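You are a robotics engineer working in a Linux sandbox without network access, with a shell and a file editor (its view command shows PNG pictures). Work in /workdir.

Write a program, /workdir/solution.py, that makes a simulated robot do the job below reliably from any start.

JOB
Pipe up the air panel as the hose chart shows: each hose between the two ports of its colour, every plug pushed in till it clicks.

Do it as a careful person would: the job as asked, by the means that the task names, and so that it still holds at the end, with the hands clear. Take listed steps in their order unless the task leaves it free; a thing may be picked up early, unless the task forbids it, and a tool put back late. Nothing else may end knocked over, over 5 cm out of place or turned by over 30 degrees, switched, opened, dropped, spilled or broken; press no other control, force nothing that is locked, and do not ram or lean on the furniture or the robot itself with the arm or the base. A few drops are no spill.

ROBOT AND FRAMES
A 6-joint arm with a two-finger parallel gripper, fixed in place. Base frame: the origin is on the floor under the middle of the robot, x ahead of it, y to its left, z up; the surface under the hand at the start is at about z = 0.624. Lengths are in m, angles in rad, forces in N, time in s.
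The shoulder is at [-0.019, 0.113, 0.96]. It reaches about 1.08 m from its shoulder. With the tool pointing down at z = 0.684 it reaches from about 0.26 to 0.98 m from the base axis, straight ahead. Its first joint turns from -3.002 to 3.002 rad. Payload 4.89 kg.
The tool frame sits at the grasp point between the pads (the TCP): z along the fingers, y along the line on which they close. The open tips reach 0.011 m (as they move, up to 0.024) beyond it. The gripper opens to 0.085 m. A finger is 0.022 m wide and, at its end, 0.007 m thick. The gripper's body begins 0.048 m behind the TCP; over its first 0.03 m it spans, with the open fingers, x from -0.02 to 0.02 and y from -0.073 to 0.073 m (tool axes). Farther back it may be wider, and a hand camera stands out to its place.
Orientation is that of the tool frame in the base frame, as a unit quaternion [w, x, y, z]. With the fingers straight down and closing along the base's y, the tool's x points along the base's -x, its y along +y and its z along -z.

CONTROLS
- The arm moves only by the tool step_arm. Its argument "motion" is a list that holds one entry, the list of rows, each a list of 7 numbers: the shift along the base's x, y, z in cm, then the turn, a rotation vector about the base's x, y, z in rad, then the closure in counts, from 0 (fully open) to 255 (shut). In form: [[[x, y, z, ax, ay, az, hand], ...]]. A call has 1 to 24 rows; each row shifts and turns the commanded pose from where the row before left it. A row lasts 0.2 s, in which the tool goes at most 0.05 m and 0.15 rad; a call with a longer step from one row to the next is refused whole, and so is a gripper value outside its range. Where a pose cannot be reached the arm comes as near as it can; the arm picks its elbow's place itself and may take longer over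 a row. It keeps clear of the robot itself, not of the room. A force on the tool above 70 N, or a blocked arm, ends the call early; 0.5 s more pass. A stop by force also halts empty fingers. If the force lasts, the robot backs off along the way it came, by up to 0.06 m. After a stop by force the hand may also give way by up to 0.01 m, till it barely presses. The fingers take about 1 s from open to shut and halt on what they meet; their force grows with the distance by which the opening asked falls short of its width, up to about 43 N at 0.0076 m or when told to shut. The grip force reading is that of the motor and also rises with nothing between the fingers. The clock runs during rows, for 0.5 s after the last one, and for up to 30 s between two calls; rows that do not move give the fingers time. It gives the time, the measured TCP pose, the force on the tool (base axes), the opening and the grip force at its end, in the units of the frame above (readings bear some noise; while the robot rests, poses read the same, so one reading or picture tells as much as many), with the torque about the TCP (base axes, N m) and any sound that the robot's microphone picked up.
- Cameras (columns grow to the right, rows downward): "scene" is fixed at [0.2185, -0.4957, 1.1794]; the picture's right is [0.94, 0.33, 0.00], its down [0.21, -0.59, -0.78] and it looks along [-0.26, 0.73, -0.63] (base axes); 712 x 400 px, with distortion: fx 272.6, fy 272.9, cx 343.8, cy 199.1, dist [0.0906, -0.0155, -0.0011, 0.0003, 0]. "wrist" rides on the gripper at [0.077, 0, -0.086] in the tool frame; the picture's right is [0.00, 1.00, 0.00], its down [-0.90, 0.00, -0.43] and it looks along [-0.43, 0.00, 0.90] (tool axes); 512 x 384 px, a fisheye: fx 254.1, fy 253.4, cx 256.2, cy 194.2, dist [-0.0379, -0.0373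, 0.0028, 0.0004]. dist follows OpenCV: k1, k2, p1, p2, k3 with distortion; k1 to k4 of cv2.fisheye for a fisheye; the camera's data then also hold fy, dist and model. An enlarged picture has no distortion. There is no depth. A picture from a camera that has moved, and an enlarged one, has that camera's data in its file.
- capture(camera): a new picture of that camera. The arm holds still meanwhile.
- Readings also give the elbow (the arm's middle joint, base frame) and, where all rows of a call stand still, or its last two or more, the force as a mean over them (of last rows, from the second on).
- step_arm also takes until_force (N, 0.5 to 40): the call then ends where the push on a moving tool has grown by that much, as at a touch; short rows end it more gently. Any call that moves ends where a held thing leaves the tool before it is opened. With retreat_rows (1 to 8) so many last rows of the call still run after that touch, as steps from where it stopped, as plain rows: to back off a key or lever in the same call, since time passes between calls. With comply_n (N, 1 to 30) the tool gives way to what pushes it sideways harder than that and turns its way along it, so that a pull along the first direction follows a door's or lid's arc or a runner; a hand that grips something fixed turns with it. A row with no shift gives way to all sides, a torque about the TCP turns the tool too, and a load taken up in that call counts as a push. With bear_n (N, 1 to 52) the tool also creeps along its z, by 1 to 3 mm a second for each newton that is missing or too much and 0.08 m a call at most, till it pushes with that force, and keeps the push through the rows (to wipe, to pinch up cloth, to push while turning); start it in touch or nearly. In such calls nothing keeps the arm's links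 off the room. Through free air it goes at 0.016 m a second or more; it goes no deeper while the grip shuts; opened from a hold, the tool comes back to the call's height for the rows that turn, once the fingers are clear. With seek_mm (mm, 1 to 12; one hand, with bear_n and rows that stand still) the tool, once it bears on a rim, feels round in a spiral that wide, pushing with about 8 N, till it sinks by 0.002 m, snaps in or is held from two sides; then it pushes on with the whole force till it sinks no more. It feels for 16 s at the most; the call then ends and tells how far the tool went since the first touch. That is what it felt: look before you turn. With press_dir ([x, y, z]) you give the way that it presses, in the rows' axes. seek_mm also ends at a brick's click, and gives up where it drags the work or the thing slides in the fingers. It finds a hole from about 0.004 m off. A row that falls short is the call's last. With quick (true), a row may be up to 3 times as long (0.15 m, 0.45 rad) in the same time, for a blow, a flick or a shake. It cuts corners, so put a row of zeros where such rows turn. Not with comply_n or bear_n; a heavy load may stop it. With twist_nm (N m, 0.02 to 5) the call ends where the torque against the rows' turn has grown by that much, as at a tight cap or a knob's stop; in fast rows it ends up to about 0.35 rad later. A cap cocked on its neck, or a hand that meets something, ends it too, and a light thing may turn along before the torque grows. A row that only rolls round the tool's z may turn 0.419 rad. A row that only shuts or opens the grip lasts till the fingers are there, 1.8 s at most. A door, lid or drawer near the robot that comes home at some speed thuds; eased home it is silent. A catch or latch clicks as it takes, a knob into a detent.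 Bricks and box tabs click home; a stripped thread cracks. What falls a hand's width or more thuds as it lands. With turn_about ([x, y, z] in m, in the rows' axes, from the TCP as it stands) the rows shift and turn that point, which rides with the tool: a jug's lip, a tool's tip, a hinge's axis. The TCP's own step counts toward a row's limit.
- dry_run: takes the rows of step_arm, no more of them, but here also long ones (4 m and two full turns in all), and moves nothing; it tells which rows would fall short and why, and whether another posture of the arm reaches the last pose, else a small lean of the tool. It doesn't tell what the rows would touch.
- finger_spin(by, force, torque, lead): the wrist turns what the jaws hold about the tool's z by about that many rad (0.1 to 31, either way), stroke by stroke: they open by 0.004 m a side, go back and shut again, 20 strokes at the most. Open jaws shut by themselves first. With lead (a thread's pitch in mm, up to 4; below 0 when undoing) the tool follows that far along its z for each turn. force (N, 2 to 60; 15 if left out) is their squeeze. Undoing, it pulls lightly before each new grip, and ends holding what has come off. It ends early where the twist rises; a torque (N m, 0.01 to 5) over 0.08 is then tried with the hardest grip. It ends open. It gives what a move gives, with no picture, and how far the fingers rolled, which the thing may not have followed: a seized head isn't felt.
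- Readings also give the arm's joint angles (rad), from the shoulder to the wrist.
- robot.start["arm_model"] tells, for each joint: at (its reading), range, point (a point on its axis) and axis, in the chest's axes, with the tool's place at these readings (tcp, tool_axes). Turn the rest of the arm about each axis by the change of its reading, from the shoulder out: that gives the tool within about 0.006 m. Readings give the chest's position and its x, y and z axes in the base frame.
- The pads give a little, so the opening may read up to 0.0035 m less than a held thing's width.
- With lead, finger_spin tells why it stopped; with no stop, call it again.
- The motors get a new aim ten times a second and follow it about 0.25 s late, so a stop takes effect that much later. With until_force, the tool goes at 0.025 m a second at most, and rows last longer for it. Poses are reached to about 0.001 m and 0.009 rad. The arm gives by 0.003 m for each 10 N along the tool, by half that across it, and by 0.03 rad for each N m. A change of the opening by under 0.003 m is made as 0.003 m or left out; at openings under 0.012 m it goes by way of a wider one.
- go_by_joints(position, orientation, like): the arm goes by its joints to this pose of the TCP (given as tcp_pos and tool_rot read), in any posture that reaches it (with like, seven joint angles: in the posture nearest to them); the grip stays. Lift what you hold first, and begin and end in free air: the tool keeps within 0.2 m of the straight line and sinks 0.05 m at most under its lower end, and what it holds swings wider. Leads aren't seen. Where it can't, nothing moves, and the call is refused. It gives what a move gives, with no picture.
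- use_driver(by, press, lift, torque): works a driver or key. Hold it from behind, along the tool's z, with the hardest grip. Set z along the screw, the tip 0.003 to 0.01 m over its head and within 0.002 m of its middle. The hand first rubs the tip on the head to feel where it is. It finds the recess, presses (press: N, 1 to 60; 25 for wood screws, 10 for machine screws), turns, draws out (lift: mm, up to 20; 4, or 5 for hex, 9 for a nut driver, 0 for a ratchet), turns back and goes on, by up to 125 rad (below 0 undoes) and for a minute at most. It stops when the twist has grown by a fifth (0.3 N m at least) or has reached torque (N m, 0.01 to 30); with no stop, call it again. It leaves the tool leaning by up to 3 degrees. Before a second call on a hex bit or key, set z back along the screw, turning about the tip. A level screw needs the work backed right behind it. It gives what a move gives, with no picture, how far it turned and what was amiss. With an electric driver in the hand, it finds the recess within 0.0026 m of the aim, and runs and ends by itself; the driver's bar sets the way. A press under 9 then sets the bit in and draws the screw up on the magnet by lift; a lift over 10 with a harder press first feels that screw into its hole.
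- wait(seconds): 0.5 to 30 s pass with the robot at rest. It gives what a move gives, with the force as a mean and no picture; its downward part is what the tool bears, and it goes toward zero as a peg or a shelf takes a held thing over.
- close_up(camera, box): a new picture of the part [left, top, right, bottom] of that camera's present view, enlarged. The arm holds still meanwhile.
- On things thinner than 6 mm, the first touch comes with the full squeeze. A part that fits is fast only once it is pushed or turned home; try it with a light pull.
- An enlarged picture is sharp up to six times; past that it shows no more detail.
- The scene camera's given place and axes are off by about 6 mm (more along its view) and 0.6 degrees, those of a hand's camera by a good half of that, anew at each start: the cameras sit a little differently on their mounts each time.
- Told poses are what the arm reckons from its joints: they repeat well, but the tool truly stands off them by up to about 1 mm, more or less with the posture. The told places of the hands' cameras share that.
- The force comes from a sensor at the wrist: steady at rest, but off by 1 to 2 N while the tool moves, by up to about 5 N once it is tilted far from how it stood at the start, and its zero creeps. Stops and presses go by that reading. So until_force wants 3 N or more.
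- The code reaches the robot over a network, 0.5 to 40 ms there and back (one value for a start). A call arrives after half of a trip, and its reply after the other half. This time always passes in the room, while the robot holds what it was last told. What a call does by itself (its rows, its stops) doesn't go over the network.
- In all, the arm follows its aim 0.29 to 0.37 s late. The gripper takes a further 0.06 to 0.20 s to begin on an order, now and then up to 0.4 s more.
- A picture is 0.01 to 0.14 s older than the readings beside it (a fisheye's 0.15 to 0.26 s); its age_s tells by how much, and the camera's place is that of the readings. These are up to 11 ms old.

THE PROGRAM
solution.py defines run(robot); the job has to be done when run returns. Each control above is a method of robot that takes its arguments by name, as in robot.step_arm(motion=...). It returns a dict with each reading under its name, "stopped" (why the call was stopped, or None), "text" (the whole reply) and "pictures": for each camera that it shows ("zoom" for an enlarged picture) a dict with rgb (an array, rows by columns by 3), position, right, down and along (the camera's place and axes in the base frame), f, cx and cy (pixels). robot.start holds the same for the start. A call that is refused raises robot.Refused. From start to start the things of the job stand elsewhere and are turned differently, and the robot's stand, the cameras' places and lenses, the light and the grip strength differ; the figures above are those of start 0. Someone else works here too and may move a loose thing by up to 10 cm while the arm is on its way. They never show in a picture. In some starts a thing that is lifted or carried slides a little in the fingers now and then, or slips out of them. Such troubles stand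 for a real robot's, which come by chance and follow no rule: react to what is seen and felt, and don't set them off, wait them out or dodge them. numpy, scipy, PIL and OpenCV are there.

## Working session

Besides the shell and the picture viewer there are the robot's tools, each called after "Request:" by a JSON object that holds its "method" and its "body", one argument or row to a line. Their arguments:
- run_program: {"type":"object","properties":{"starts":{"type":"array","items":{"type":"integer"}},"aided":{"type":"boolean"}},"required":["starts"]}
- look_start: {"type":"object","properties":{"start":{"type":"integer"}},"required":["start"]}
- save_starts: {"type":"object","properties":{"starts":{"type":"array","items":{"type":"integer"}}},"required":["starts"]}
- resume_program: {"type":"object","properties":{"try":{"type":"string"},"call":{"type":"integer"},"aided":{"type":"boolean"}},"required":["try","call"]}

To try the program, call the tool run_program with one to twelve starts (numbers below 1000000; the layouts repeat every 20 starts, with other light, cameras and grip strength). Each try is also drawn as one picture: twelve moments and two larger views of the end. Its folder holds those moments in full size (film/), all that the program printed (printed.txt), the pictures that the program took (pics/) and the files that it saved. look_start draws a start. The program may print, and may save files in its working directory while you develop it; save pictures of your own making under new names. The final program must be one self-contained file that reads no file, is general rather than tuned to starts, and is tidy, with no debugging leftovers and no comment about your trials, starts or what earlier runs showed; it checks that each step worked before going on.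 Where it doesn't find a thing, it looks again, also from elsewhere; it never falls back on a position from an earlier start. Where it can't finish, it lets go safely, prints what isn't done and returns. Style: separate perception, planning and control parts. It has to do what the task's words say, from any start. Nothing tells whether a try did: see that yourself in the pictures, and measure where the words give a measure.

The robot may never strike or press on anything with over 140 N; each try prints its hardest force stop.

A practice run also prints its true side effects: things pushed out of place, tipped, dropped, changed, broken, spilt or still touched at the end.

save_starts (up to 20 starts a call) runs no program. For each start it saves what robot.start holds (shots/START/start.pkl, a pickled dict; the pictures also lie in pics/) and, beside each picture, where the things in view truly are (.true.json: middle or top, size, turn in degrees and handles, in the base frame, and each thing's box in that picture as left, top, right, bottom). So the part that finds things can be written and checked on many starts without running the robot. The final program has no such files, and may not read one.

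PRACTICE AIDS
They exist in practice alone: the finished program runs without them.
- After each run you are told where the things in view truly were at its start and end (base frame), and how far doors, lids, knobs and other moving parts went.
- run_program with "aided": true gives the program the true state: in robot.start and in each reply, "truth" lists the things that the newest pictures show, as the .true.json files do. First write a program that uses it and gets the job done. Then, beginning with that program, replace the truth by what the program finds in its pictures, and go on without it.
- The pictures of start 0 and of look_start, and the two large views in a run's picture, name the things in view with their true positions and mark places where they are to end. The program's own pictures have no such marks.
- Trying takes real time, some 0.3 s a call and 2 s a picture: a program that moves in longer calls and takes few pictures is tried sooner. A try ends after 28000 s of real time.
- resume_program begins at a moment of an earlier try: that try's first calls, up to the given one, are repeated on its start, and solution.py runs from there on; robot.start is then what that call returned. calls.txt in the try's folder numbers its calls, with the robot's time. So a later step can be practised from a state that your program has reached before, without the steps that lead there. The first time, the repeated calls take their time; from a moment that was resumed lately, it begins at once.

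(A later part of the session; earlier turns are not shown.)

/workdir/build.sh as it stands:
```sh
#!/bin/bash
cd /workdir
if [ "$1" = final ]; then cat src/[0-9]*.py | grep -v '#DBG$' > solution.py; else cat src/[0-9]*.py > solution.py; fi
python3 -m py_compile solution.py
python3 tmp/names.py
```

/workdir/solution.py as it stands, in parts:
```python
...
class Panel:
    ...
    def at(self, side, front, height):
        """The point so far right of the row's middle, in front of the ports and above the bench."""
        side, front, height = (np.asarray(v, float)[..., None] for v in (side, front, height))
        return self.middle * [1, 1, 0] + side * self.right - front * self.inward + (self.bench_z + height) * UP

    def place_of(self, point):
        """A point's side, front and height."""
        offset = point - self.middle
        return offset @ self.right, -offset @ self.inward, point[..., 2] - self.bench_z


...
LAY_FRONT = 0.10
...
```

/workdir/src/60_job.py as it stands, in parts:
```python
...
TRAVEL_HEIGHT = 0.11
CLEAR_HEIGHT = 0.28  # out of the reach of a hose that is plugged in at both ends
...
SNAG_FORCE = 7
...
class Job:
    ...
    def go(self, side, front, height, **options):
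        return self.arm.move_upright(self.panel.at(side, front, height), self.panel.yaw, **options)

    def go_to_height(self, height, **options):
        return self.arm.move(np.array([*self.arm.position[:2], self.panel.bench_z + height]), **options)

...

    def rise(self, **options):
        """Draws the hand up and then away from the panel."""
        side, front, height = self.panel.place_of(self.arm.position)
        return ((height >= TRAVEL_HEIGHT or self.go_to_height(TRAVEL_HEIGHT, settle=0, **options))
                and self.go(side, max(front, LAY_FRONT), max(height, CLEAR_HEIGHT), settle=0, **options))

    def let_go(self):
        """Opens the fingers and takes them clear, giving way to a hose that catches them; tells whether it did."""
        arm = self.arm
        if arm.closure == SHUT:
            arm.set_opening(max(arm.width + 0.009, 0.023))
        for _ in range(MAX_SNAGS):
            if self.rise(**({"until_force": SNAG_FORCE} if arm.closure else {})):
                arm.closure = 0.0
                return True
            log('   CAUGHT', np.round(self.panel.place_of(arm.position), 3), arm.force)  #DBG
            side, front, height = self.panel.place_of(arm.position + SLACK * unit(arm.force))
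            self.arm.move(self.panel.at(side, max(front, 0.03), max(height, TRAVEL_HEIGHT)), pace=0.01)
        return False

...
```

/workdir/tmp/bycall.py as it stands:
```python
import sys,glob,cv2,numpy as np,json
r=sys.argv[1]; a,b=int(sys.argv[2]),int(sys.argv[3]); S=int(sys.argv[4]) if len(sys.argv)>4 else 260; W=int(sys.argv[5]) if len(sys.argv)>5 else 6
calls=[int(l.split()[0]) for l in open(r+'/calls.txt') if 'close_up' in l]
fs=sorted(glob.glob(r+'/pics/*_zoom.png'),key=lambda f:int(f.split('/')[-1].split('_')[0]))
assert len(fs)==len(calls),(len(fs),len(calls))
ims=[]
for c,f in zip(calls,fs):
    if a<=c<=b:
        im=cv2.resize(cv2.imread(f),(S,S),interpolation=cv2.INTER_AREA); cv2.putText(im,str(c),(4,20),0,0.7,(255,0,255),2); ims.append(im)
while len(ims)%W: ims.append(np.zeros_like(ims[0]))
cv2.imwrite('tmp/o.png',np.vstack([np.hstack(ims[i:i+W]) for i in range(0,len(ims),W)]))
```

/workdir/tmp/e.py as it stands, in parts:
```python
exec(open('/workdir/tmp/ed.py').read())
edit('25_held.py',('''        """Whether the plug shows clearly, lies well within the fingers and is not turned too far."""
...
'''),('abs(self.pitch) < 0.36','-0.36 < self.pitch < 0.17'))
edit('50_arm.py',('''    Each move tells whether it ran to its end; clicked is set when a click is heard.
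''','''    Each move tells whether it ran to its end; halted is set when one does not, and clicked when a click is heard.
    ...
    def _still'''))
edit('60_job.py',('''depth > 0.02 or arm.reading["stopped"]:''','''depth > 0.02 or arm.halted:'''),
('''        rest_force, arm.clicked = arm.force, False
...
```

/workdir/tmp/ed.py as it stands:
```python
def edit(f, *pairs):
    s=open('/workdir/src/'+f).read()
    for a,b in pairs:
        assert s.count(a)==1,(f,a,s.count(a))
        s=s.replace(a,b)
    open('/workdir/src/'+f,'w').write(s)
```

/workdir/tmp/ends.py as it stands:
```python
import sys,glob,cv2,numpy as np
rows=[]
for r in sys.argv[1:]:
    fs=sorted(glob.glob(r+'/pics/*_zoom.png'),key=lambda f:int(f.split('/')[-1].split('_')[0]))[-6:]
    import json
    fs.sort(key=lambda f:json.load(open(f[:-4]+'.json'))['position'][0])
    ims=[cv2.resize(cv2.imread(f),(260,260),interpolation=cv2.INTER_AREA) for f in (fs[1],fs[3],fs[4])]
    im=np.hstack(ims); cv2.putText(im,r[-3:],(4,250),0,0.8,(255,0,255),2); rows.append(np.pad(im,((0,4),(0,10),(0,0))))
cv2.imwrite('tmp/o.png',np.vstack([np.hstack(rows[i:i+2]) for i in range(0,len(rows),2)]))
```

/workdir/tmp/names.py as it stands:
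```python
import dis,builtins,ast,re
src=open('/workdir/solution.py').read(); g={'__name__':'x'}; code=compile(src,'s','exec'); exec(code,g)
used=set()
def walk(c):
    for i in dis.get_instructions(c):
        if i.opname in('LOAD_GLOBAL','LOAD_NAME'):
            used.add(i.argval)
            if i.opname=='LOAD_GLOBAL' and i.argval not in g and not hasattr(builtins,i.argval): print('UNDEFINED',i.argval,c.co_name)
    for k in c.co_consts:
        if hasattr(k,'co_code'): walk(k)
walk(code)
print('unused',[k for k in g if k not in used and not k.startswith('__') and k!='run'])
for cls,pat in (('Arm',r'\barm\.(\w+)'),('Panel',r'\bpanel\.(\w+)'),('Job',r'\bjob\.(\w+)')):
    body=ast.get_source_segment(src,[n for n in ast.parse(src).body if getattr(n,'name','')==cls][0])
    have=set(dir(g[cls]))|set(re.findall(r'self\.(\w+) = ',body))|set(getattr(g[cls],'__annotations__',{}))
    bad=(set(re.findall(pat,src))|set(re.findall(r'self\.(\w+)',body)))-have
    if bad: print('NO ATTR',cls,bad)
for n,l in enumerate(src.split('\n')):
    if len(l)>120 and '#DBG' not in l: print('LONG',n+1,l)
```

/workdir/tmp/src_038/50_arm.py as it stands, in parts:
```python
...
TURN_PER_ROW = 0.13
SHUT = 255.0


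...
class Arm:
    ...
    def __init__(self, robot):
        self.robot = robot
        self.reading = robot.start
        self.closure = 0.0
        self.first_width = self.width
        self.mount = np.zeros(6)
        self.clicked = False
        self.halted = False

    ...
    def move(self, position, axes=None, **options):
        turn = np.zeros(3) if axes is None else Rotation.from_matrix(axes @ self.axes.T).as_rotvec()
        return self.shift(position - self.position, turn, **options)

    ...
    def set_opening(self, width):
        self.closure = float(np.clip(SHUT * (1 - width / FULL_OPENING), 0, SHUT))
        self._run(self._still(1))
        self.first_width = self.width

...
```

Request:
{"method": "resume_program", "body": {
  "try": "039_start142",
  "call": 744
}}

```text
start 142: the program ran to its end; ended at 1608 s after 128 calls; force stops 0; side effects: none; picture: runs/044_start142/film.png
truly, at the start (base frame, m): yellow hose middle [0.278, 0.707, 0.633]; yellow plug middle [0.385, 0.793, 0.636], turned -65.0 degrees; yellow plug middle [0.412, 0.735, 0.636], turned -65.0 degrees; blue hose middle [0.42, 0.507, 0.634]; blue plug middle [0.418, 0.645, 0.636], turned -13.0 degrees; blue plug middle [0.477, 0.629, 0.636], turned -10.0 degrees; green hose middle [0.478, 0.452, 0.634]; green plug middle [0.516, 0.572, 0.636], turned -34.0 degrees; green plug middle [0.566, 0.566, 0.636], turned -28.0 degrees; black hose middle [0.559, 0.415, 0.633]; black plug middle [0.622, 0.537, 0.636], turned -41.0 degrees; black plug middle [0.67, 0.494, 0.636], turned -41.0 degrees; red hose middle [0.615, 0.328, 0.634]; red plug middle [0.698, 0.433, 0.636], turned -48.0 degrees; red plug middle [0.709, 0.419, 0.636], turned -36.0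 degrees; orange hose middle [0.693, 0.303, 0.635]
truly, at the end (base frame, m): yellow hose middle [0.594, 0.5, 0.661]; yellow plug middle [0.619, 0.632, 0.674], turned -42.0 degrees; yellow plug middle [0.697, 0.557, 0.674], turned -46.0 degrees; blue hose middle [0.513, 0.577, 0.654]; blue plug middle [0.489, 0.757, 0.674], turned -42.0 degrees; blue plug middle [0.669, 0.584, 0.674], turned -43.0 degrees; green hose middle [0.697, 0.414, 0.666]; green plug middle [0.849, 0.411, 0.674], turned -45.0 degrees; green plug middle [0.756, 0.501, 0.674], turned 138.0 degrees; black hose middle [0.397, 0.667, 0.654]; black plug middle [0.431, 0.813, 0.674], turned -43.0 degrees; black plug middle [0.539, 0.709, 0.674], turned -45.0 degrees; red hose middle [0.676, 0.397, 0.652]; red plug middle [0.806, 0.453, 0.674], turned 136.0 degrees; red plug middle [0.727, 0.529, 0.674], turned 137.0 degrees; orange hose middle [0.437, 0.631, 0.655]
Done: every plug clicked into its port and is seen there.
```

```bash
cd /workdir && cat runs/044_start142/log.txt | cut -c1-170; cp tmp/final_038.py solution.py; python3 tmp/bycall.py runs/039_start142 26 545 150 12
```

```text
survey 1 gre(0.247 0.092 -78 0.48) sits 0.9 0.8 1.1 1.0 1.0 0.9 0.9 0.7 1.0 1.0 1.0
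STEP green to 11 None from [0.247 0.092 0.007] 1399.5
   look 2
   plug h 20.7 pitch -36.2 score 1.07 r 7 open 26.0 side 0.0 swerve -24 cost 15.1
   touch at [-0.3  1.1 -3.5] height 35.2 w 0.026 [-0.4  0.4 -0.6]
   shut 0.0132 height 36.2 [-0.8   0.46 -1.52]
   expect [-0.1  0.  15.5]
   held 3 0.0132 [-15.6   0.   15.5] pitch 22 margin 0.05 score 2.4
   colour 0.99
   PLUG FAILED
      stop stopped in row 5: the force on the tool changed by as much as was aske 1443.0 [-4.2  -0.35  7.37] z 0.662
      heard thud 1455.2
survey 4 gre(0.240 0.071 -78 0.95) sits 0.8 0.9 1.1 1.0 0.9 1.0 0.9 0.8 1.1 1.1 1.1
STEP green to 11 None from [0.24  0.071 0.007] 1467.2
   look 5
   plug h 39.9 pitch -32.2 score 1.13 r 7 open 21.5 side -2.3 swerve 0 cost 28.8
   touch at [ 0.2  0.5 -1.5] height 56.4 w 0.0216 [0.  0.7 1.1]
   shut 0.0132 height 56.6 [-0.2   0.48  0.48]
   expect [-0.2  0.4 16.7]
   held 6 0.0132 [-15.2   0.   16.7] pitch 29 margin 0.00 score 2.6
   colour 0.42
   PLUG FAILED
      stop stopped in row 3: the force on the tool changed by as much as was aske 1508.0 [-0.8  0.7 -0.8] z 0.675
survey 7 gre(0.277 0.121 -53 1.16) sits 0.8 0.9 1.1 1.1 1.0 0.9 0.9 0.8 1.1 1.1 1.1
STEP green to 11 None from [0.277 0.121 0.007] 1531.5
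   look 8
   plug h 10.9 pitch -19.5 score 1.28 r 7 open 26.0 side 0.0 swerve 0 cost 4.0
   touch at [-0.2 -0.1 -2.7] height 26.9 w 0.0265 [-0.9  1.  -1.3]
   shut 0.0136 height 28.1 [-1.08  0.76 -1.08]
   expect [-2.2  0.1 17.1]
   held 9 0.0136 [-0.6 -0.  17.1] pitch -18 margin 0.41 score 3.1
   colour 1.0
      push [ 0.6 -6.  -0.6] [0. 0. 0.]
      push [ 0.2  3.  -0.1] [-1.8 -1.   1.4]
      push [ 0.2  6.5 -0.1] [-1.3 -2.8  0.2]
      push [0.3 8.8 0.2] [ -1.3 -10.4   0.7]
      heard snap 1582.0
      push [ 0.2 13.4  0.1] [ -0.6 -10.    1.8]
      push [ 0.2 13.8  0.1] [ -0.8 -18.4   3.2]
survey 10  sits 0.8 0.9 1.1 1.0 1.0 0.8 0.9 0.7 1.1 1.0 0.9 0.9
```

View /workdir/tmp/o.png

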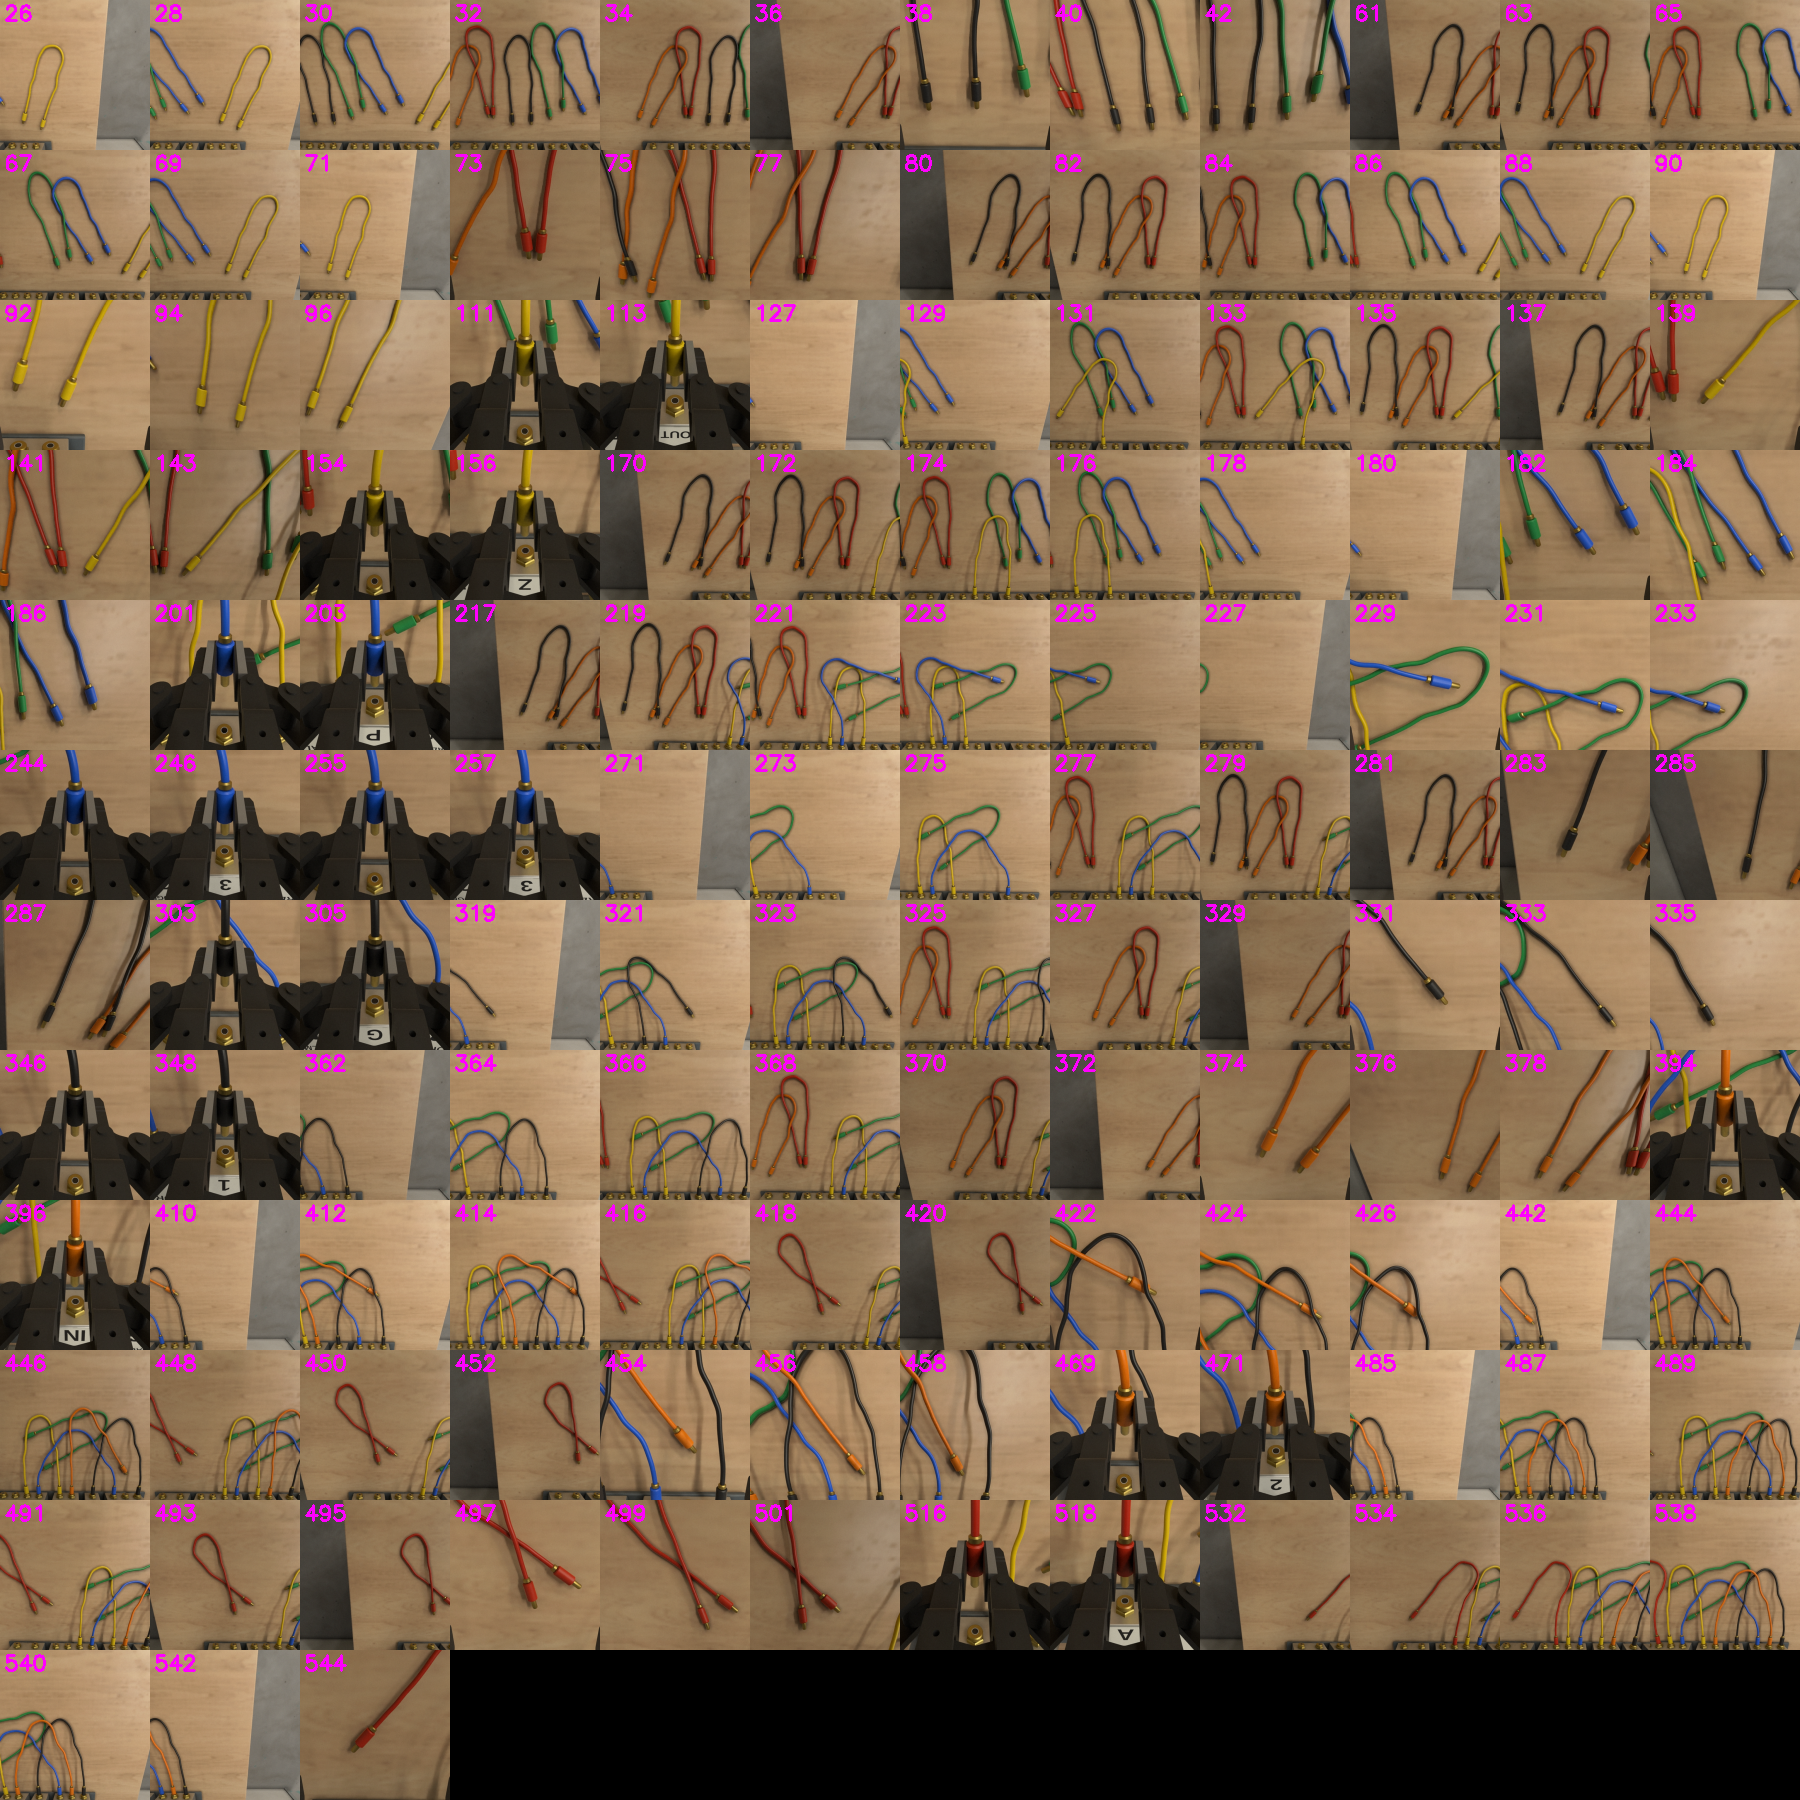

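```bash
cd /workdir && python3 - <<'E'
exec(open('tmp/ed.py').read())
edit('60_job.py',
('''    def rise(self, **options):
        """Draws the hand up and then away from the panel."""
        side, front, height = self.panel.place_of(self.arm.position)
        return ((height >= TRAVEL_HEIGHT or self.go_to_height(TRAVEL_HEIGHT, settle=0, **options))
                and self.go(side, max(front, LAY_FRONT), max(height, CLEAR_HEIGHT), settle=0, **options))
''','''    def withdraw(self):
        """Draws the hand up and then away from the panel; tells whether nothing held it back."""
        side, front, height = self.panel.place_of(self.arm.position)
        if height < TRAVEL_HEIGHT and not self.go_to_height(TRAVEL_HEIGHT, settle=0, until_force=SNAG_FORCE):
            return False
        return self.go(side, max(front, LAY_FRONT), max(height, CLEAR_HEIGHT), settle=0, until_force=SNAG_FORCE)
'''),
('''            if self.rise(**({"until_force": SNAG_FORCE} if arm.closure else {})):
                arm.closure = 0.0
''','''            if arm.closure == OPEN or self.withdraw():
                arm.closure = OPEN
'''),
('''            self.arm.move(self.panel.at(side, max(front, 0.03), max(height, TRAVEL_HEIGHT)), pace=0.01)
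''','''            arm.move(self.panel.at(side, max(front, 0.03), max(height, TRAVEL_HEIGHT)), until_force=2 * SNAG_FORCE)
'''))
edit('50_arm.py',("SHUT = 255.0\n","OPEN, SHUT = 0.0, 255.0\n"),("self.closure = 0.0\n","self.closure = OPEN\n"),("FULL_OPENING), 0, SHUT))","FULL_OPENING), OPEN, SHUT))"))
E
./build.sh; awk 'length>120 && !/#DBG$/' solution.py; cat tmp/sum.sh
```

```text
unused []
for d in "$@"; do echo "$d: $(tail -1 $d/printed.txt) | $(grep -oE "PUT OFF|CLEARING|[A-Z]* FAILED|MISSED|REGRIP|thud|left the|blocked" $d/log.txt | tr '\n' ',') snaps $(grep -c 'heard.*snap' $d/log.txt) colour $(grep '  colour' $d/log.txt | awk '{print $2}' | sort -n | head -1) sits $(grep -h '^survey' $d/log.txt | sed 's/.*sits//' | tr ' ' '\n' | grep . | sort -n | head -1) margin $(grep -h "  held" $d/log.txt | sed "s/.*margin//; s/score.*//" | sort -n | head -1) hold $(grep -h "  held" $d/log.txt | sed 's/.*score//' | sort -n | head -1)"; done
```

Request:
{"method": "run_program", "body": {
  "starts": [142,150,151,152,153,154,155,156,157,162]
}}

```text
start 142: the program ran to its end; ended at 1472 s after 718 calls; force stops 0; side effects: none; picture: runs/045_start142/film.png
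truly, at the start (base frame, m): yellow hose middle [0.278, 0.707, 0.633]; yellow plug middle [0.385, 0.793, 0.636], turned -65.0 degrees; yellow plug middle [0.412, 0.735, 0.636], turned -65.0 degrees; blue hose middle [0.42, 0.507, 0.634]; blue plug middle [0.418, 0.645, 0.636], turned -13.0 degrees; blue plug middle [0.477, 0.629, 0.636], turned -10.0 degrees; green hose middle [0.478, 0.452, 0.634]; green plug middle [0.516, 0.572, 0.636], turned -34.0 degrees; green plug middle [0.566, 0.566, 0.636], turned -28.0 degrees; black hose middle [0.559, 0.415, 0.633]; black plug middle [0.622, 0.537, 0.636], turned -41.0 degrees; black plug middle [0.67, 0.494, 0.636], turned -41.0 degrees; red hose middle [0.615, 0.328, 0.634]; red plug middle [0.698, 0.433, 0.636], turned -48.0 degrees; red plug middle [0.709, 0.419, 0.636], turned -36.0 degrees; orange hose middle [0.693, 0.303, 0.635]
truly, at the end (base frame, m): yellow hose middle [0.59, 0.507, 0.674]; yellow plug middle [0.619, 0.632, 0.674], turned -42.0 degrees; yellow plug middle [0.697, 0.557, 0.674], turned -46.0 degrees; blue hose middle [0.508, 0.579, 0.65]; blue plug middle [0.489, 0.757, 0.674], turned -42.0 degrees; blue plug middle [0.669, 0.584, 0.674], turned -43.0 degrees; green hose middle [0.692, 0.432, 0.682]; green plug middle [0.849, 0.411, 0.674], turned 136.0 degrees; green plug middle [0.756, 0.501, 0.674], turned 137.0 degrees; black hose middle [0.397, 0.667, 0.654]; black plug middle [0.431, 0.813, 0.674], turned -43.0 degrees; black plug middle [0.539, 0.709, 0.674], turned -45.0 degrees; red hose middle [0.675, 0.398, 0.655]; red plug middle [0.806, 0.453, 0.674], turned 136.0 degrees; red plug middle [0.726, 0.529, 0.674], turned 136.0 degrees; orange hose middle [0.437, 0.631,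 0.656]
Done: every plug clicked into its port and is seen there.
rounds 17

start 150: the program ran to its end; ended at 1455 s after 684 calls; force stops 0; side effects: none; picture: runs/045_start150/film.png
truly, at the start (base frame, m): yellow hose middle [0.309, 0.563, 0.624]; yellow plug middle [0.332, 0.698, 0.625], turned -22.0 degrees; yellow plug middle [0.394, 0.672, 0.625], turned -27.0 degrees; blue hose middle [0.289, 0.537, 0.626]; blue plug middle [0.418, 0.573, 0.625], turned -86.0 degrees; blue plug middle [0.423, 0.539, 0.625], turned -76.0 degrees; green hose middle [0.395, 0.468, 0.622]; green plug middle [0.506, 0.549, 0.625], turned -67.0 degrees; green plug middle [0.531, 0.49, 0.625], turned -67.0 degrees; black hose middle [0.526, 0.361, 0.624]; black plug middle [0.594, 0.479, 0.625], turned -41.0 degrees; black plug middle [0.634, 0.442, 0.625], turned -42.0 degrees; red hose middle [0.542, 0.285, 0.623]; red plug middle [0.666, 0.337, 0.625], turned -80.0 degrees; red plug middle [0.679, 0.286, 0.625], turned -78.0 degrees; orange hose middle [0.714, 0.112, 0.622]
truly, at the end (base frame, m): yellow hose middle [0.547, 0.399, 0.643]; yellow plug middle [0.612, 0.526, 0.663], turned -50.0 degrees; yellow plug middle [0.682, 0.441, 0.663], turned -51.0 degrees; blue hose middle [0.486, 0.494, 0.645]; blue plug middle [0.656, 0.472, 0.663], turned 128.0 degrees; blue plug middle [0.498, 0.665, 0.663], turned 131.0 degrees; green hose middle [0.673, 0.246, 0.645]; green plug middle [0.733, 0.379, 0.663], turned -50.0 degrees; green plug middle [0.815, 0.279, 0.663], turned -51.0 degrees; black hose middle [0.396, 0.585, 0.644]; black plug middle [0.447, 0.727, 0.663], turned -51.0 degrees; black plug middle [0.542, 0.611, 0.663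], turned -51.0 degrees; red hose middle [0.643, 0.283, 0.642]; red plug middle [0.707, 0.41, 0.663], turned -50.0 degrees; red plug middle [0.777, 0.325, 0.663], turned -51.0 degrees; orange hose middle [0.432, 0.545, 0.643]
Done: every plug clicked into its port and is seen there.
rounds 16

start 151: the program ran to its end; ended at 1667 s after 775 calls; force stops 0; side effects: none; picture: runs/045_start151/film.png
truly, at the start (base frame, m): yellow hose middle [0.35, 0.469, 0.633]; yellow plug middle [0.319, 0.61, 0.633], turned 2.0 degrees; yellow plug middle [0.42, 0.591, 0.633], turned -18.0 degrees; blue hose middle [0.378, 0.382, 0.632]; blue plug middle [0.47, 0.481, 0.636], turned -53.0 degrees; blue plug middle [0.5, 0.438, 0.633], turned -52.0 degrees; green hose middle [0.404, 0.48, 0.634]; green plug middle [0.527, 0.543, 0.633], turned -74.0 degrees; green plug middle [0.538, 0.486, 0.633], turned -76.0 degrees; black hose middle [0.52, 0.323, 0.63]; black plug middle [0.584, 0.444, 0.633], turned -41.0 degrees; black plug middle [0.633, 0.402, 0.633], turned -41.0 degrees; red hose middle [0.588, 0.187, 0.63]; red plug middle [0.635, 0.318, 0.633], turned -29.0 degrees; red plug middle [0.669, 0.289, 0.633], turned -24.0 degrees; orange hose middle [0.658, 0.075, 0.631]
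truly, at the end (base frame, m): yellow hose middle [0.581, 0.367, 0.652]; yellow plug middle [0.713, 0.419, 0.671], turned 134.0 degrees; yellow plug middle [0.635, 0.498, 0.671], turned 134.0 degrees; blue hose middle [0.514, 0.454, 0.653]; blue plug middle [0.684, 0.448, 0.671], turned 133.0 degrees; blue plug middle [0.509, 0.625, 0.671], turned 136.0 degrees; green hose middle [0.723, 0.224, 0.651]; green plug middle [0.769, 0.362, 0.671], turned -45.0 degrees; green plug middle [0.86, 0.27, 0.671], turned -46.0 degrees; black hose middle [0.415, 0.538, 0.651]; black plug middle [0.453, 0.682, 0.671], turned -45.0 degrees; black plug middle [0.558, 0.576, 0.671], turned -46.0 degrees; red hose middle [0.685, 0.262, 0.653]; red plug middle [0.741, 0.391, 0.671], turned -45.0 degrees; red plug middle [0.818, 0.313, 0.671], turned -45.0 degrees; orange hose middle [0.455, 0.5, 0.657]
Done: every plug clicked into its port and is seen there.
rounds 19

start 152: the program ran to its end; ended at 1633 s after 807 calls; force stops 0; side effects: none; picture: runs/045_start152/film.png
truly, at the start (base frame, m): yellow hose middle [0.234, 0.712, 0.628]; yellow plug middle [0.303, 0.831, 0.631], turned -44.0 degrees; blue hose middle [0.366, 0.572, 0.628]; blue plug middle [0.448, 0.681, 0.631], turned -24.0 degrees; green hose middle [0.462, 0.539, 0.628]; green plug middle [0.508, 0.665, 0.631], turned -35.0 degrees; green plug middle [0.559, 0.638, 0.631], turned -32.0 degrees; black hose middle [0.492, 0.438, 0.629]; black plug middle [0.584, 0.533, 0.631], turned 142.0 degrees; black plug middle [0.61, 0.484, 0.633], turned 102.0 degrees; red hose middle [0.636, 0.342, 0.629]; red plug middle [0.669, 0.473, 0.631], turned -26.0 degrees; orange hose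 middle [0.673, 0.278, 0.629]
truly, at the end (base frame, m): yellow hose middle [0.511, 0.548, 0.648]; yellow plug middle [0.569, 0.677, 0.669], turned -47.0 degrees; yellow plug middle [0.643, 0.596, 0.668], turned -47.0 degrees; blue hose middle [0.445, 0.637, 0.65]; blue plug middle [0.446, 0.808, 0.669], turned -45.0 degrees; blue plug middle [0.616, 0.626, 0.669], turned -49.0 degrees; green hose middle [0.647, 0.401, 0.648]; green plug middle [0.698, 0.538, 0.669], turned -47.0 degrees; green plug middle [0.785, 0.442, 0.669], turned -48.0 degrees; black hose middle [0.349, 0.724, 0.652]; black plug middle [0.494, 0.758, 0.669], turned 132.0 degrees; black plug middle [0.392, 0.867, 0.669], turned 133.0 degrees; red hose middle [0.614, 0.437, 0.651]; red plug middle [0.746, 0.486, 0.669], turned 133.0 degrees; red plug middle [0.671, 0.567, 0.669], turned 133.0 degrees; orange hose middle [0.39, 0.684, 0.647]
truly, parts that move: top label chest drawer slides from 0 (shut) to 613 (open) mm: 0 at the start, 0 to 0 on the way, 0 at the end
Done: every plug clicked into its port and is seen there.
rounds 21

start 153: the program ran to its end; ended at 1368 s after 662 calls; force stops 0; side effects: none; picture: runs/045_start153/film.png
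truly, at the start (base frame, m): yellow hose middle [0.231, 0.704, 0.627]; yellow plug middle [0.333, 0.796, 0.63], turned -61.0 degrees; yellow plug middle [0.364, 0.74, 0.63], turned -61.0 degrees; blue hose middle [0.395, 0.592, 0.627]; blue plug middle [0.445, 0.72, 0.63], turned -35.0 degrees; blue plug middle [0.497, 0.683, 0.63], turned -35.0 degrees; green hose middle [0.465, 0.454, 0.627]; green plug middle [0.498, 0.587, 0.63], turned -27.0 degrees; green plug middle [0.555, 0.558, 0.63], turned -27.0 degrees; black hose middle [0.549, 0.41, 0.627]; black plug middle [0.611, 0.533, 0.63], turned -40.0 degrees; black plug middle [0.66, 0.491, 0.63], turned -40.0 degrees; red hose middle [0.605, 0.27, 0.627]; red plug middle [0.649, 0.387, 0.63], turned -19.0 degrees; red plug middle [0.71, 0.366, 0.63], turned -19.0 degrees; orange hose middle [0.623, 0.177, 0.627]
truly, at the end (base frame, m): yellow hose middle [0.555, 0.467, 0.647]; yellow plug middle [0.62, 0.594, 0.668], turned -50.0 degrees; yellow plug middle [0.69, 0.509, 0.668], turned -51.0 degrees; blue hose middle [0.494, 0.561, 0.647]; blue plug middle [0.505, 0.732, 0.668], turned -49.0 degrees; blue plug middle [0.664, 0.54, 0.668], turned -52.0 degrees; green hose middle [0.681, 0.317, 0.648]; green plug middle [0.741, 0.448, 0.668], turned -50.0 degrees; green plug middle [0.824, 0.348, 0.668], turned -51.0 degrees; black hose middle [0.402, 0.655, 0.648]; black plug middle [0.454, 0.794, 0.668], turned -50.0 degrees; black plug middle [0.549, 0.679, 0.668], turned -51.0 degrees; red hose middle [0.637, 0.376, 0.646]; red plug middle [0.715, 0.478, 0.668], turned -50.0 degrees; red plug middle [0.785, 0.394, 0.668], turned -51.0 degrees; orange hose middle [0.442, 0.61, 0.649]
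Done: every plug clicked into its port and is seen there.
rounds 15

start 154: the program ran to its end; ended at 1593 s after 770 calls; force stops 0; side effects: none; picture: runs/045_start154/film.png
truly, at the start (base frame, m): yellow hose middle [0.223, 0.496, 0.621]; yellow plug middle [0.322, 0.591, 0.624], turned -60.0 degrees; yellow plug middle [0.355, 0.536, 0.624], turned -60.0 degrees; blue hose middle [0.322, 0.391, 0.621]; blue plug middle [0.394, 0.507, 0.624], turned -45.0 degrees; blue plug middle [0.439, 0.462, 0.624], turned -45.0 degrees; green hose middle [0.405, 0.291, 0.623]; green plug middle [0.481, 0.405, 0.624], turned -45.0 degrees; green plug middle [0.518, 0.365, 0.625], turned -46.0 degrees; black hose middle [0.467, 0.246, 0.623]; black plug middle [0.583, 0.316, 0.624], turned -68.0 degrees; black plug middle [0.587, 0.294, 0.624], turned -55.0 degrees; red hose middle [0.592, 0.111, 0.625]; red plug middle [0.657, 0.229, 0.624], turned -43.0 degrees; red plug middle [0.705, 0.185, 0.624], turned -43.0 degrees; orange hose middle [0.539, 0.004, 0.621]
truly, at the end (base frame, m): yellow hose middle [0.512, 0.298, 0.641]; yellow plug middle [0.583, 0.421, 0.662], turned -53.0 degrees; yellow plug middle [0.649, 0.333, 0.662], turned -54.0 degrees; blue hose middle [0.457, 0.395, 0.642]; blue plug middle [0.477, 0.566, 0.662], turned -52.0 degrees; blue plug middle [0.625, 0.365, 0.663], turned -55.0 degrees; green hose middle [0.631, 0.138, 0.643]; green plug middle [0.696, 0.268, 0.662], turned -53.0 degrees; green plug middle [0.773, 0.164, 0.662], turned -54.0 degrees; black hose middle [0.371, 0.494, 0.642]; black plug middle [0.429, 0.631, 0.663], turned -53.0 degrees; black plug middle [0.518, 0.51, 0.663], turned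 -54.0 degrees; red hose middle [0.6, 0.181, 0.642]; red plug middle [0.673, 0.301, 0.662], turned -53.0 degrees; red plug middle [0.738, 0.212, 0.662], turned -54.0 degrees; orange hose middle [0.403, 0.453, 0.643]
Done: every plug clicked into its port and is seen there.
rounds 19

start 155: the program ran to its end; ended at 1499 s after 681 calls; force stops 0; side effects: none; picture: runs/045_start155/film.png
truly, at the start (base frame, m): yellow hose middle [0.371, 0.592, 0.615]; yellow plug middle [0.445, 0.707, 0.618], turned -46.0 degrees; yellow plug middle [0.49, 0.661, 0.618], turned -46.0 degrees; blue hose middle [0.419, 0.392, 0.616]; blue plug middle [0.519, 0.488, 0.618], turned -61.0 degrees; blue plug middle [0.56, 0.405, 0.618], turned -72.0 degrees; green hose middle [0.529, 0.385, 0.615]; green plug middle [0.593, 0.506, 0.618], turned -41.0 degrees; green plug middle [0.641, 0.464, 0.618], turned -41.0 degrees; black hose middle [0.565, 0.286, 0.615]; black plug middle [0.673, 0.37, 0.618], turned -65.0 degrees; black plug middle [0.7, 0.312, 0.618], turned -65.0 degrees; red hose middle [0.703, 0.156, 0.621]; red plug middle [0.748, 0.283, 0.618], turned -34.0 degrees; red plug middle [0.801, 0.249, 0.618], turned -36.0 degrees; orange hose middle [0.646, 0.137, 0.615]
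truly, at the end (base frame, m): yellow hose middle [0.625, 0.364, 0.635]; yellow plug middle [0.691, 0.49, 0.656], turned -50.0 degrees; yellow plug middle [0.761, 0.405, 0.656], turned -51.0 degrees; blue hose middle [0.566, 0.458, 0.634]; blue plug middle [0.577, 0.628, 0.656], turned -49.0 degrees; blue plug middle [0.735, 0.436, 0.656], turned -52.0 degrees; green hose middle [0.752, 0.212, 0.635]; green plug middle [0.812, 0.343, 0.656], turned -50.0 degrees; green plug middle [0.895, 0.243, 0.656], turned -50.0 degrees; black hose middle [0.474, 0.55, 0.635]; black plug middle [0.526, 0.69, 0.656], turned -50.0 degrees; black plug middle [0.621, 0.575, 0.656], turned -51.0 degrees; red hose middle [0.724, 0.248, 0.639]; red plug middle [0.787, 0.374, 0.656], turned -50.0 degrees; red plug middle [0.856, 0.289, 0.656], turned -51.0 degrees; orange hose middle [0.511, 0.509, 0.638]
Done: every plug clicked into its port and is seen there.
rounds 15

start 156: the program ran to its end; ended at 1420 s after 678 calls; force stops 0; side effects: none; picture: runs/045_start156/film.png
truly, at the start (base frame, m): yellow hose middle [0.25, 0.417, 0.619]; yellow plug middle [0.358, 0.502, 0.622], turned -65.0 degrees; yellow plug middle [0.385, 0.444, 0.622], turned -65.0 degrees; blue hose middle [0.342, 0.37, 0.619]; blue plug middle [0.443, 0.465, 0.622], turned -63.0 degrees; blue plug middle [0.472, 0.408, 0.622], turned -63.0 degrees; green hose middle [0.424, 0.282, 0.619]; green plug middle [0.511, 0.389, 0.622], turned -53.0 degrees; green plug middle [0.55, 0.338, 0.622], turned -52.0 degrees; black hose middle [0.508, 0.211, 0.619]; black plug middle [0.606, 0.307, 0.622], turned -59.0 degrees; black plug middle [0.639, 0.252, 0.622], turned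 -59.0 degrees; red hose middle [0.565, 0.031, 0.619]; red plug middle [0.604, 0.154, 0.622], turned -34.0 degrees; red plug middle [0.663, 0.135, 0.622], turned -33.0 degrees; orange hose middle [0.609, -0.021, 0.622]
truly, at the end (base frame, m): yellow hose middle [0.54, 0.241, 0.639]; yellow plug middle [0.607, 0.366, 0.66], turned -51.0 degrees; yellow plug middle [0.676, 0.28, 0.66], turned -52.0 degrees; blue hose middle [0.484, 0.331, 0.641]; blue plug middle [0.494, 0.506, 0.66], turned -50.0 degrees; blue plug middle [0.65, 0.311, 0.661], turned -53.0 degrees; green hose middle [0.664, 0.087, 0.641]; green plug middle [0.726, 0.217, 0.66], turned -51.0 degrees; green plug middle [0.807, 0.116, 0.66], turned -52.0 degrees; black hose middle [0.392, 0.428, 0.641]; black plug middle [0.444, 0.568, 0.66], turned -51.0 degrees; black plug middle [0.538, 0.452, 0.66], turned -52.0 degrees; red hose middle [0.633, 0.125, 0.64]; red plug middle [0.701, 0.249, 0.66], turned -51.0 degrees; red plug middle [0.77, 0.163, 0.66], turned -52.0 degrees; orange hose middle [0.427, 0.387, 0.64]
Done: every plug clicked into its port and is seen there.
rounds 15

start 157: the program ran to its end; ended at 1402 s after 648 calls; force stops 0; side effects: none; picture: runs/045_start157/film.png
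truly, at the start (base frame, m): yellow hose middle [0.21, 0.476, 0.627]; yellow plug middle [0.254, 0.605, 0.63], turned -31.0 degrees; yellow plug middle [0.309, 0.573, 0.63], turned -35.0 degrees; blue hose middle [0.324, 0.47, 0.627]; blue plug middle [0.408, 0.579, 0.63], turned -52.0 degrees; blue plug middle [0.447, 0.527, 0.63], turned -52.0 degrees; green hose middle [0.412, 0.326, 0.628]; green plug middle [0.448, 0.459, 0.63], turned -28.0 degrees; green plug middle [0.492, 0.432, 0.631], turned -21.0 degrees; black hose middle [0.462, 0.33, 0.629]; black plug middle [0.562, 0.423, 0.63], turned -59.0 degrees; black plug middle [0.59, 0.376, 0.63], turned -58.0 degrees; red hose middle [0.544, 0.163, 0.627]; red plug middle [0.585, 0.293, 0.63], turned -31.0 degrees; red plug middle [0.64, 0.26, 0.63], turned -31.0 degrees; orange hose middle [0.59, 0.037, 0.627]
truly, at the end (base frame, m): yellow hose middle [0.472, 0.383, 0.649]; yellow plug middle [0.537, 0.51, 0.668], turned -50.0 degrees; yellow plug middle [0.606, 0.425, 0.668], turned -51.0 degrees; blue hose middle [0.411, 0.477, 0.647]; blue plug middle [0.422, 0.649, 0.668], turned -49.0 degrees; blue plug middle [0.581, 0.456, 0.668], turned -52.0 degrees; green hose middle [0.597, 0.232, 0.648]; green plug middle [0.657, 0.363, 0.668], turned -50.0 degrees; green plug middle [0.74, 0.263, 0.668], turned -51.0 degrees; black hose middle [0.32, 0.571, 0.652]; black plug middle [0.467, 0.595, 0.668], turned 129.0 degrees; black plug middle [0.371, 0.711, 0.669], turned 129.0 degrees; red hose middle [0.566, 0.27, 0.648]; red plug middle [0.632, 0.394, 0.668], turned -50.0 degrees; red plug middle [0.702, 0.309, 0.668], turned -51.0 degrees; orange hose middle [0.357, 0.529, 0.648]
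Done: every plug clicked into its port and is seen there.
rounds 14

start 162: the program ran to its end; ended at 1430 s after 669 calls; force stops 0; side effects: none; picture: runs/045_start162/film.png
truly, at the start (base frame, m): yellow hose middle [0.278, 0.707, 0.619]; yellow plug middle [0.385, 0.793, 0.622], turned -65.0 degrees; yellow plug middle [0.412, 0.735, 0.622], turned -65.0 degrees; blue hose middle [0.42, 0.507, 0.621]; blue plug middle [0.418, 0.645, 0.622], turned -13.0 degrees; blue plug middle [0.477, 0.629, 0.622], turned -10.0 degrees; green hose middle [0.478, 0.452, 0.621]; green plug middle [0.516, 0.572, 0.623], turned -34.0 degrees; green plug middle [0.566, 0.566, 0.622], turned -28.0 degrees; black hose middle [0.559, 0.415, 0.619]; black plug middle [0.622, 0.537, 0.622], turned -41.0 degrees; black plug middle [0.67, 0.494, 0.622], turned -41.0 degrees; red hose middle [0.615, 0.328, 0.621]; red plug middle [0.698, 0.433, 0.622], turned -48.0 degrees; red plug middle [0.709, 0.419, 0.622], turned -36.0 degrees; orange hose middle [0.693, 0.303, 0.621]
truly, at the end (base frame, m): yellow hose middle [0.567, 0.501, 0.638]; yellow plug middle [0.618, 0.633, 0.66], turned -43.0 degrees; yellow plug middle [0.698, 0.557, 0.66], turned -44.0 degrees; blue hose middle [0.499, 0.584, 0.641]; blue plug middle [0.488, 0.757, 0.66], turned -43.0 degrees; blue plug middle [0.668, 0.584, 0.66], turned -46.0 degrees; green hose middle [0.711, 0.364, 0.643]; green plug middle [0.849, 0.411, 0.66], turned 136.0 degrees; green plug middle [0.756, 0.501, 0.66], turned 136.0 degrees; black hose middle [0.396, 0.668, 0.64]; black plug middle [0.431, 0.813, 0.66], turned -43.0 degrees; black plug middle [0.539, 0.709, 0.66], turned -45.0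 degrees; red hose middle [0.676, 0.397, 0.642]; red plug middle [0.806, 0.453, 0.66], turned 136.0 degrees; red plug middle [0.727, 0.529, 0.66], turned 137.0 degrees; orange hose middle [0.437, 0.63, 0.644]
Done: every plug clicked into its port and is seen there.
rounds 15
```

```bash
cd /workdir && ./build.sh final; bash tmp/sum.sh runs/045_*; grep -c CAUGHT runs/045_*/log.txt
```

```text
unused []
runs/045_start142: rounds 17 | PUT OFF,CLEARING,thud,PICK FAILED,CARRY FAILED,thud, snaps 12 colour 1.0 sits 0.6 margin  0.38  hold  3.3
runs/045_start150: rounds 16 | PUT OFF,PUT OFF,CLEARING, snaps 12 colour 0.9 sits 0.8 margin  0.40  hold  3.2
runs/045_start151: rounds 19 | thud,PUT OFF,CARRY FAILED,PICK FAILED,PUT OFF,CLEARING, snaps 12 colour 1.0 sits 0.5 margin  0.32  hold  3.1
runs/045_start152: rounds 21 | PUT OFF,PUT OFF,PUT OFF,PUT OFF,PUT OFF,CLEARING, snaps 12 colour 1.0 sits 0.8 margin  0.35  hold  3.2
runs/045_start153: rounds 15 | PUT OFF,CLEARING, snaps 12 colour 0.96 sits 1.0 margin  0.35  hold  3.1
runs/045_start154: rounds 19 | PICK FAILED,PICK FAILED,PUT OFF,PUT OFF,CLEARING, snaps 12 colour 0.98 sits 0.8 margin  0.31  hold  3.2
runs/045_start155: rounds 15 | CLEARING,thud, snaps 12 colour 1.0 sits 0.8 margin  0.33  hold  3.0
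runs/045_start156: rounds 15 | CLEARING,thud, snaps 12 colour 1.0 sits 0.7 margin  0.32  hold  3.1
runs/045_start157: rounds 14 |  snaps 12 colour 0.91 sits 0.9 margin  0.37  hold  3.1
runs/045_start162: rounds 15 | PUT OFF, snaps 12 colour 0.98 sits 0.8 margin  0.30  hold  3.1
runs/045_start142/log.txt:1
runs/045_start150/log.txt:0
runs/045_start151/log.txt:0
runs/045_start152/log.txt:0
runs/045_start153/log.txt:0
runs/045_start154/log.txt:0
runs/045_start155/log.txt:0
runs/045_start156/log.txt:0
runs/045_start157/log.txt:0
runs/045_start162/log.txt:0
```

```bash
cd /workdir && grep -B14 -A4 CAUGHT runs/045_start142/log.txt | cut -c1-170; echo; grep -B9 -A3 "CARRY FAILED" runs/045_start151/log.txt | cut -c1-170; echo; grep -B12 thud runs/045_start155/log.txt | cut -c1-170; python3 tmp/ends.py runs/045_*
```

```text
      stop stopped in row 8: the force on the tool changed by as much as was aske 1298.7 [-1.4  0.9  1.9] z 0.668
   touch at [ 0.4 -0.2  5.2] height 38.2 w 0.0265 [-1.4  0.9  1.9]
   PICK FAILED
survey 43 gre(-0.065 0.161 90 1.26) sits 0.8 0.7 0.7 0.8 0.8 0.7 0.9 1.0 1.0 0.9 0.9
STEP green to 11 None from [-0.065  0.161  0.007] 1322.5
   look 44
   plug h 11.9 pitch -24.2 score 1.21 r 7 open 26.0 side 0.0 swerve -22 cost 13.6
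   touch at [ 0.5  0.1 -3.2] height 26.7 w 0.0256 [-0.5  1.  -0.9]
   shut 0.0136 height 27.7 [-0.92  0.61 -1.34]
   expect [-0.4  0.5 15.8]
      stop stopped in row 7: the force on the tool changed by as much as was aske 1359.2 [-3.4  4.4 -2.7] z 0.739
   CARRY FAILED 0.0136
      stop stopped in row 4: the force on the tool changed by as much as was aske 1363.3 [-1.2  1.   0.3] z 0.664
      stop stopped in row 2: the force on the tool changed by as much as was aske 1366.9 [-2.1  3.2 -1.8] z 0.700
   CAUGHT [0.118 0.13  0.07 ] [-2.1  3.2 -1.8]
      heard thud 1380.6
survey 45 gre(0.153 0.158 11 1.41) sits 0.8 0.6 0.8 0.8 0.8 0.7 0.9 1.0 1.0 0.9 0.9
STEP green to 11 None from [0.153 0.158 0.007] 1390.8
   look 46

survey 32 red(0.099 0.139 12 1.16) red(0.144 0.133 18 1.15) ora(0.285 0.164 -5 1.25) ora(0.225 0.178 35 1.23) sits 1.0 1.0 1.0 1.1 0.7 0.8 1.0 0.7
   plan 4.6  orangeR>4(-0.23,2.8) redL>8(0.36,2.0) {'orange': ['green']}
STEP orange to 4 -0.235 from [0.225 0.178 0.007] 1048.2
   look 33
   plug h 7.0 pitch -0.1 score 1.23 r 7 open 26.0 side 0.0 swerve -22 cost 11.2
   touch at [ 0.   0.2 -1.7] height 23.3 w 0.0257 [-0.4 -1.4  1.6]
   shut 0.0136 height 23.8 [ 0.22 -1.87  0.61]
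   expect [-1.9  0.1 16.8]
      stop stopped in row 4: the force on the tool changed by as much as was aske 1080.0 [ 2.1  1.8 -5. ] z 0.837
   CARRY FAILED 0.0136
survey 34 red(0.099 0.139 12 1.23) red(0.144 0.134 18 1.16) ora(0.255 0.139 -5 1.31) ora(0.225 0.152 23 1.15) sits 0.9 0.9 1.1 1.2 0.6 0.8 0.8 0.8
   plan 5.7  orangeR>4(-0.23,2.9) redL>8(0.36,3.1) {'orange': ['green']}
STEP orange to 4 -0.235 from [0.225 0.152 0.007] 1113.3

      heard snap 926.5
      push [-0.  13.4  0.4] [  1.2 -11.    0.2]
      push [-0.1 13.5  0.4] [  1.2 -19.8   3.9]
survey 27 gre(-0.103 0.078 12 1.34) gre(-0.040 0.068 6 1.32) red(-0.429 0.128 24 1.25) red(-0.315 0.099 6 1.23) ora(-0.252 0.159 59 0.73) sits 0.9 1.1 1.1 1.1 1.2 1.2 1.2
STEP orange to 1 None from [-0.252  0.159  0.007] 954.3
   look 28
   plug h 8.5 pitch -8.5 score 0.84 r 3 open 18.0 side 0.0 swerve 0 cost 36.9
   CLEARING -0.225 None
   touch at [-0.1 -0.6 -3. ] height 27.2 w 0.0182 [-0.5  0.2  0.8]
   shut 0.005 height 28.2 [-0.65  0.32  0.72]
   expect [-35.   -0.6  19.6]
   DRAW OUT
      heard thud 1005.5
```

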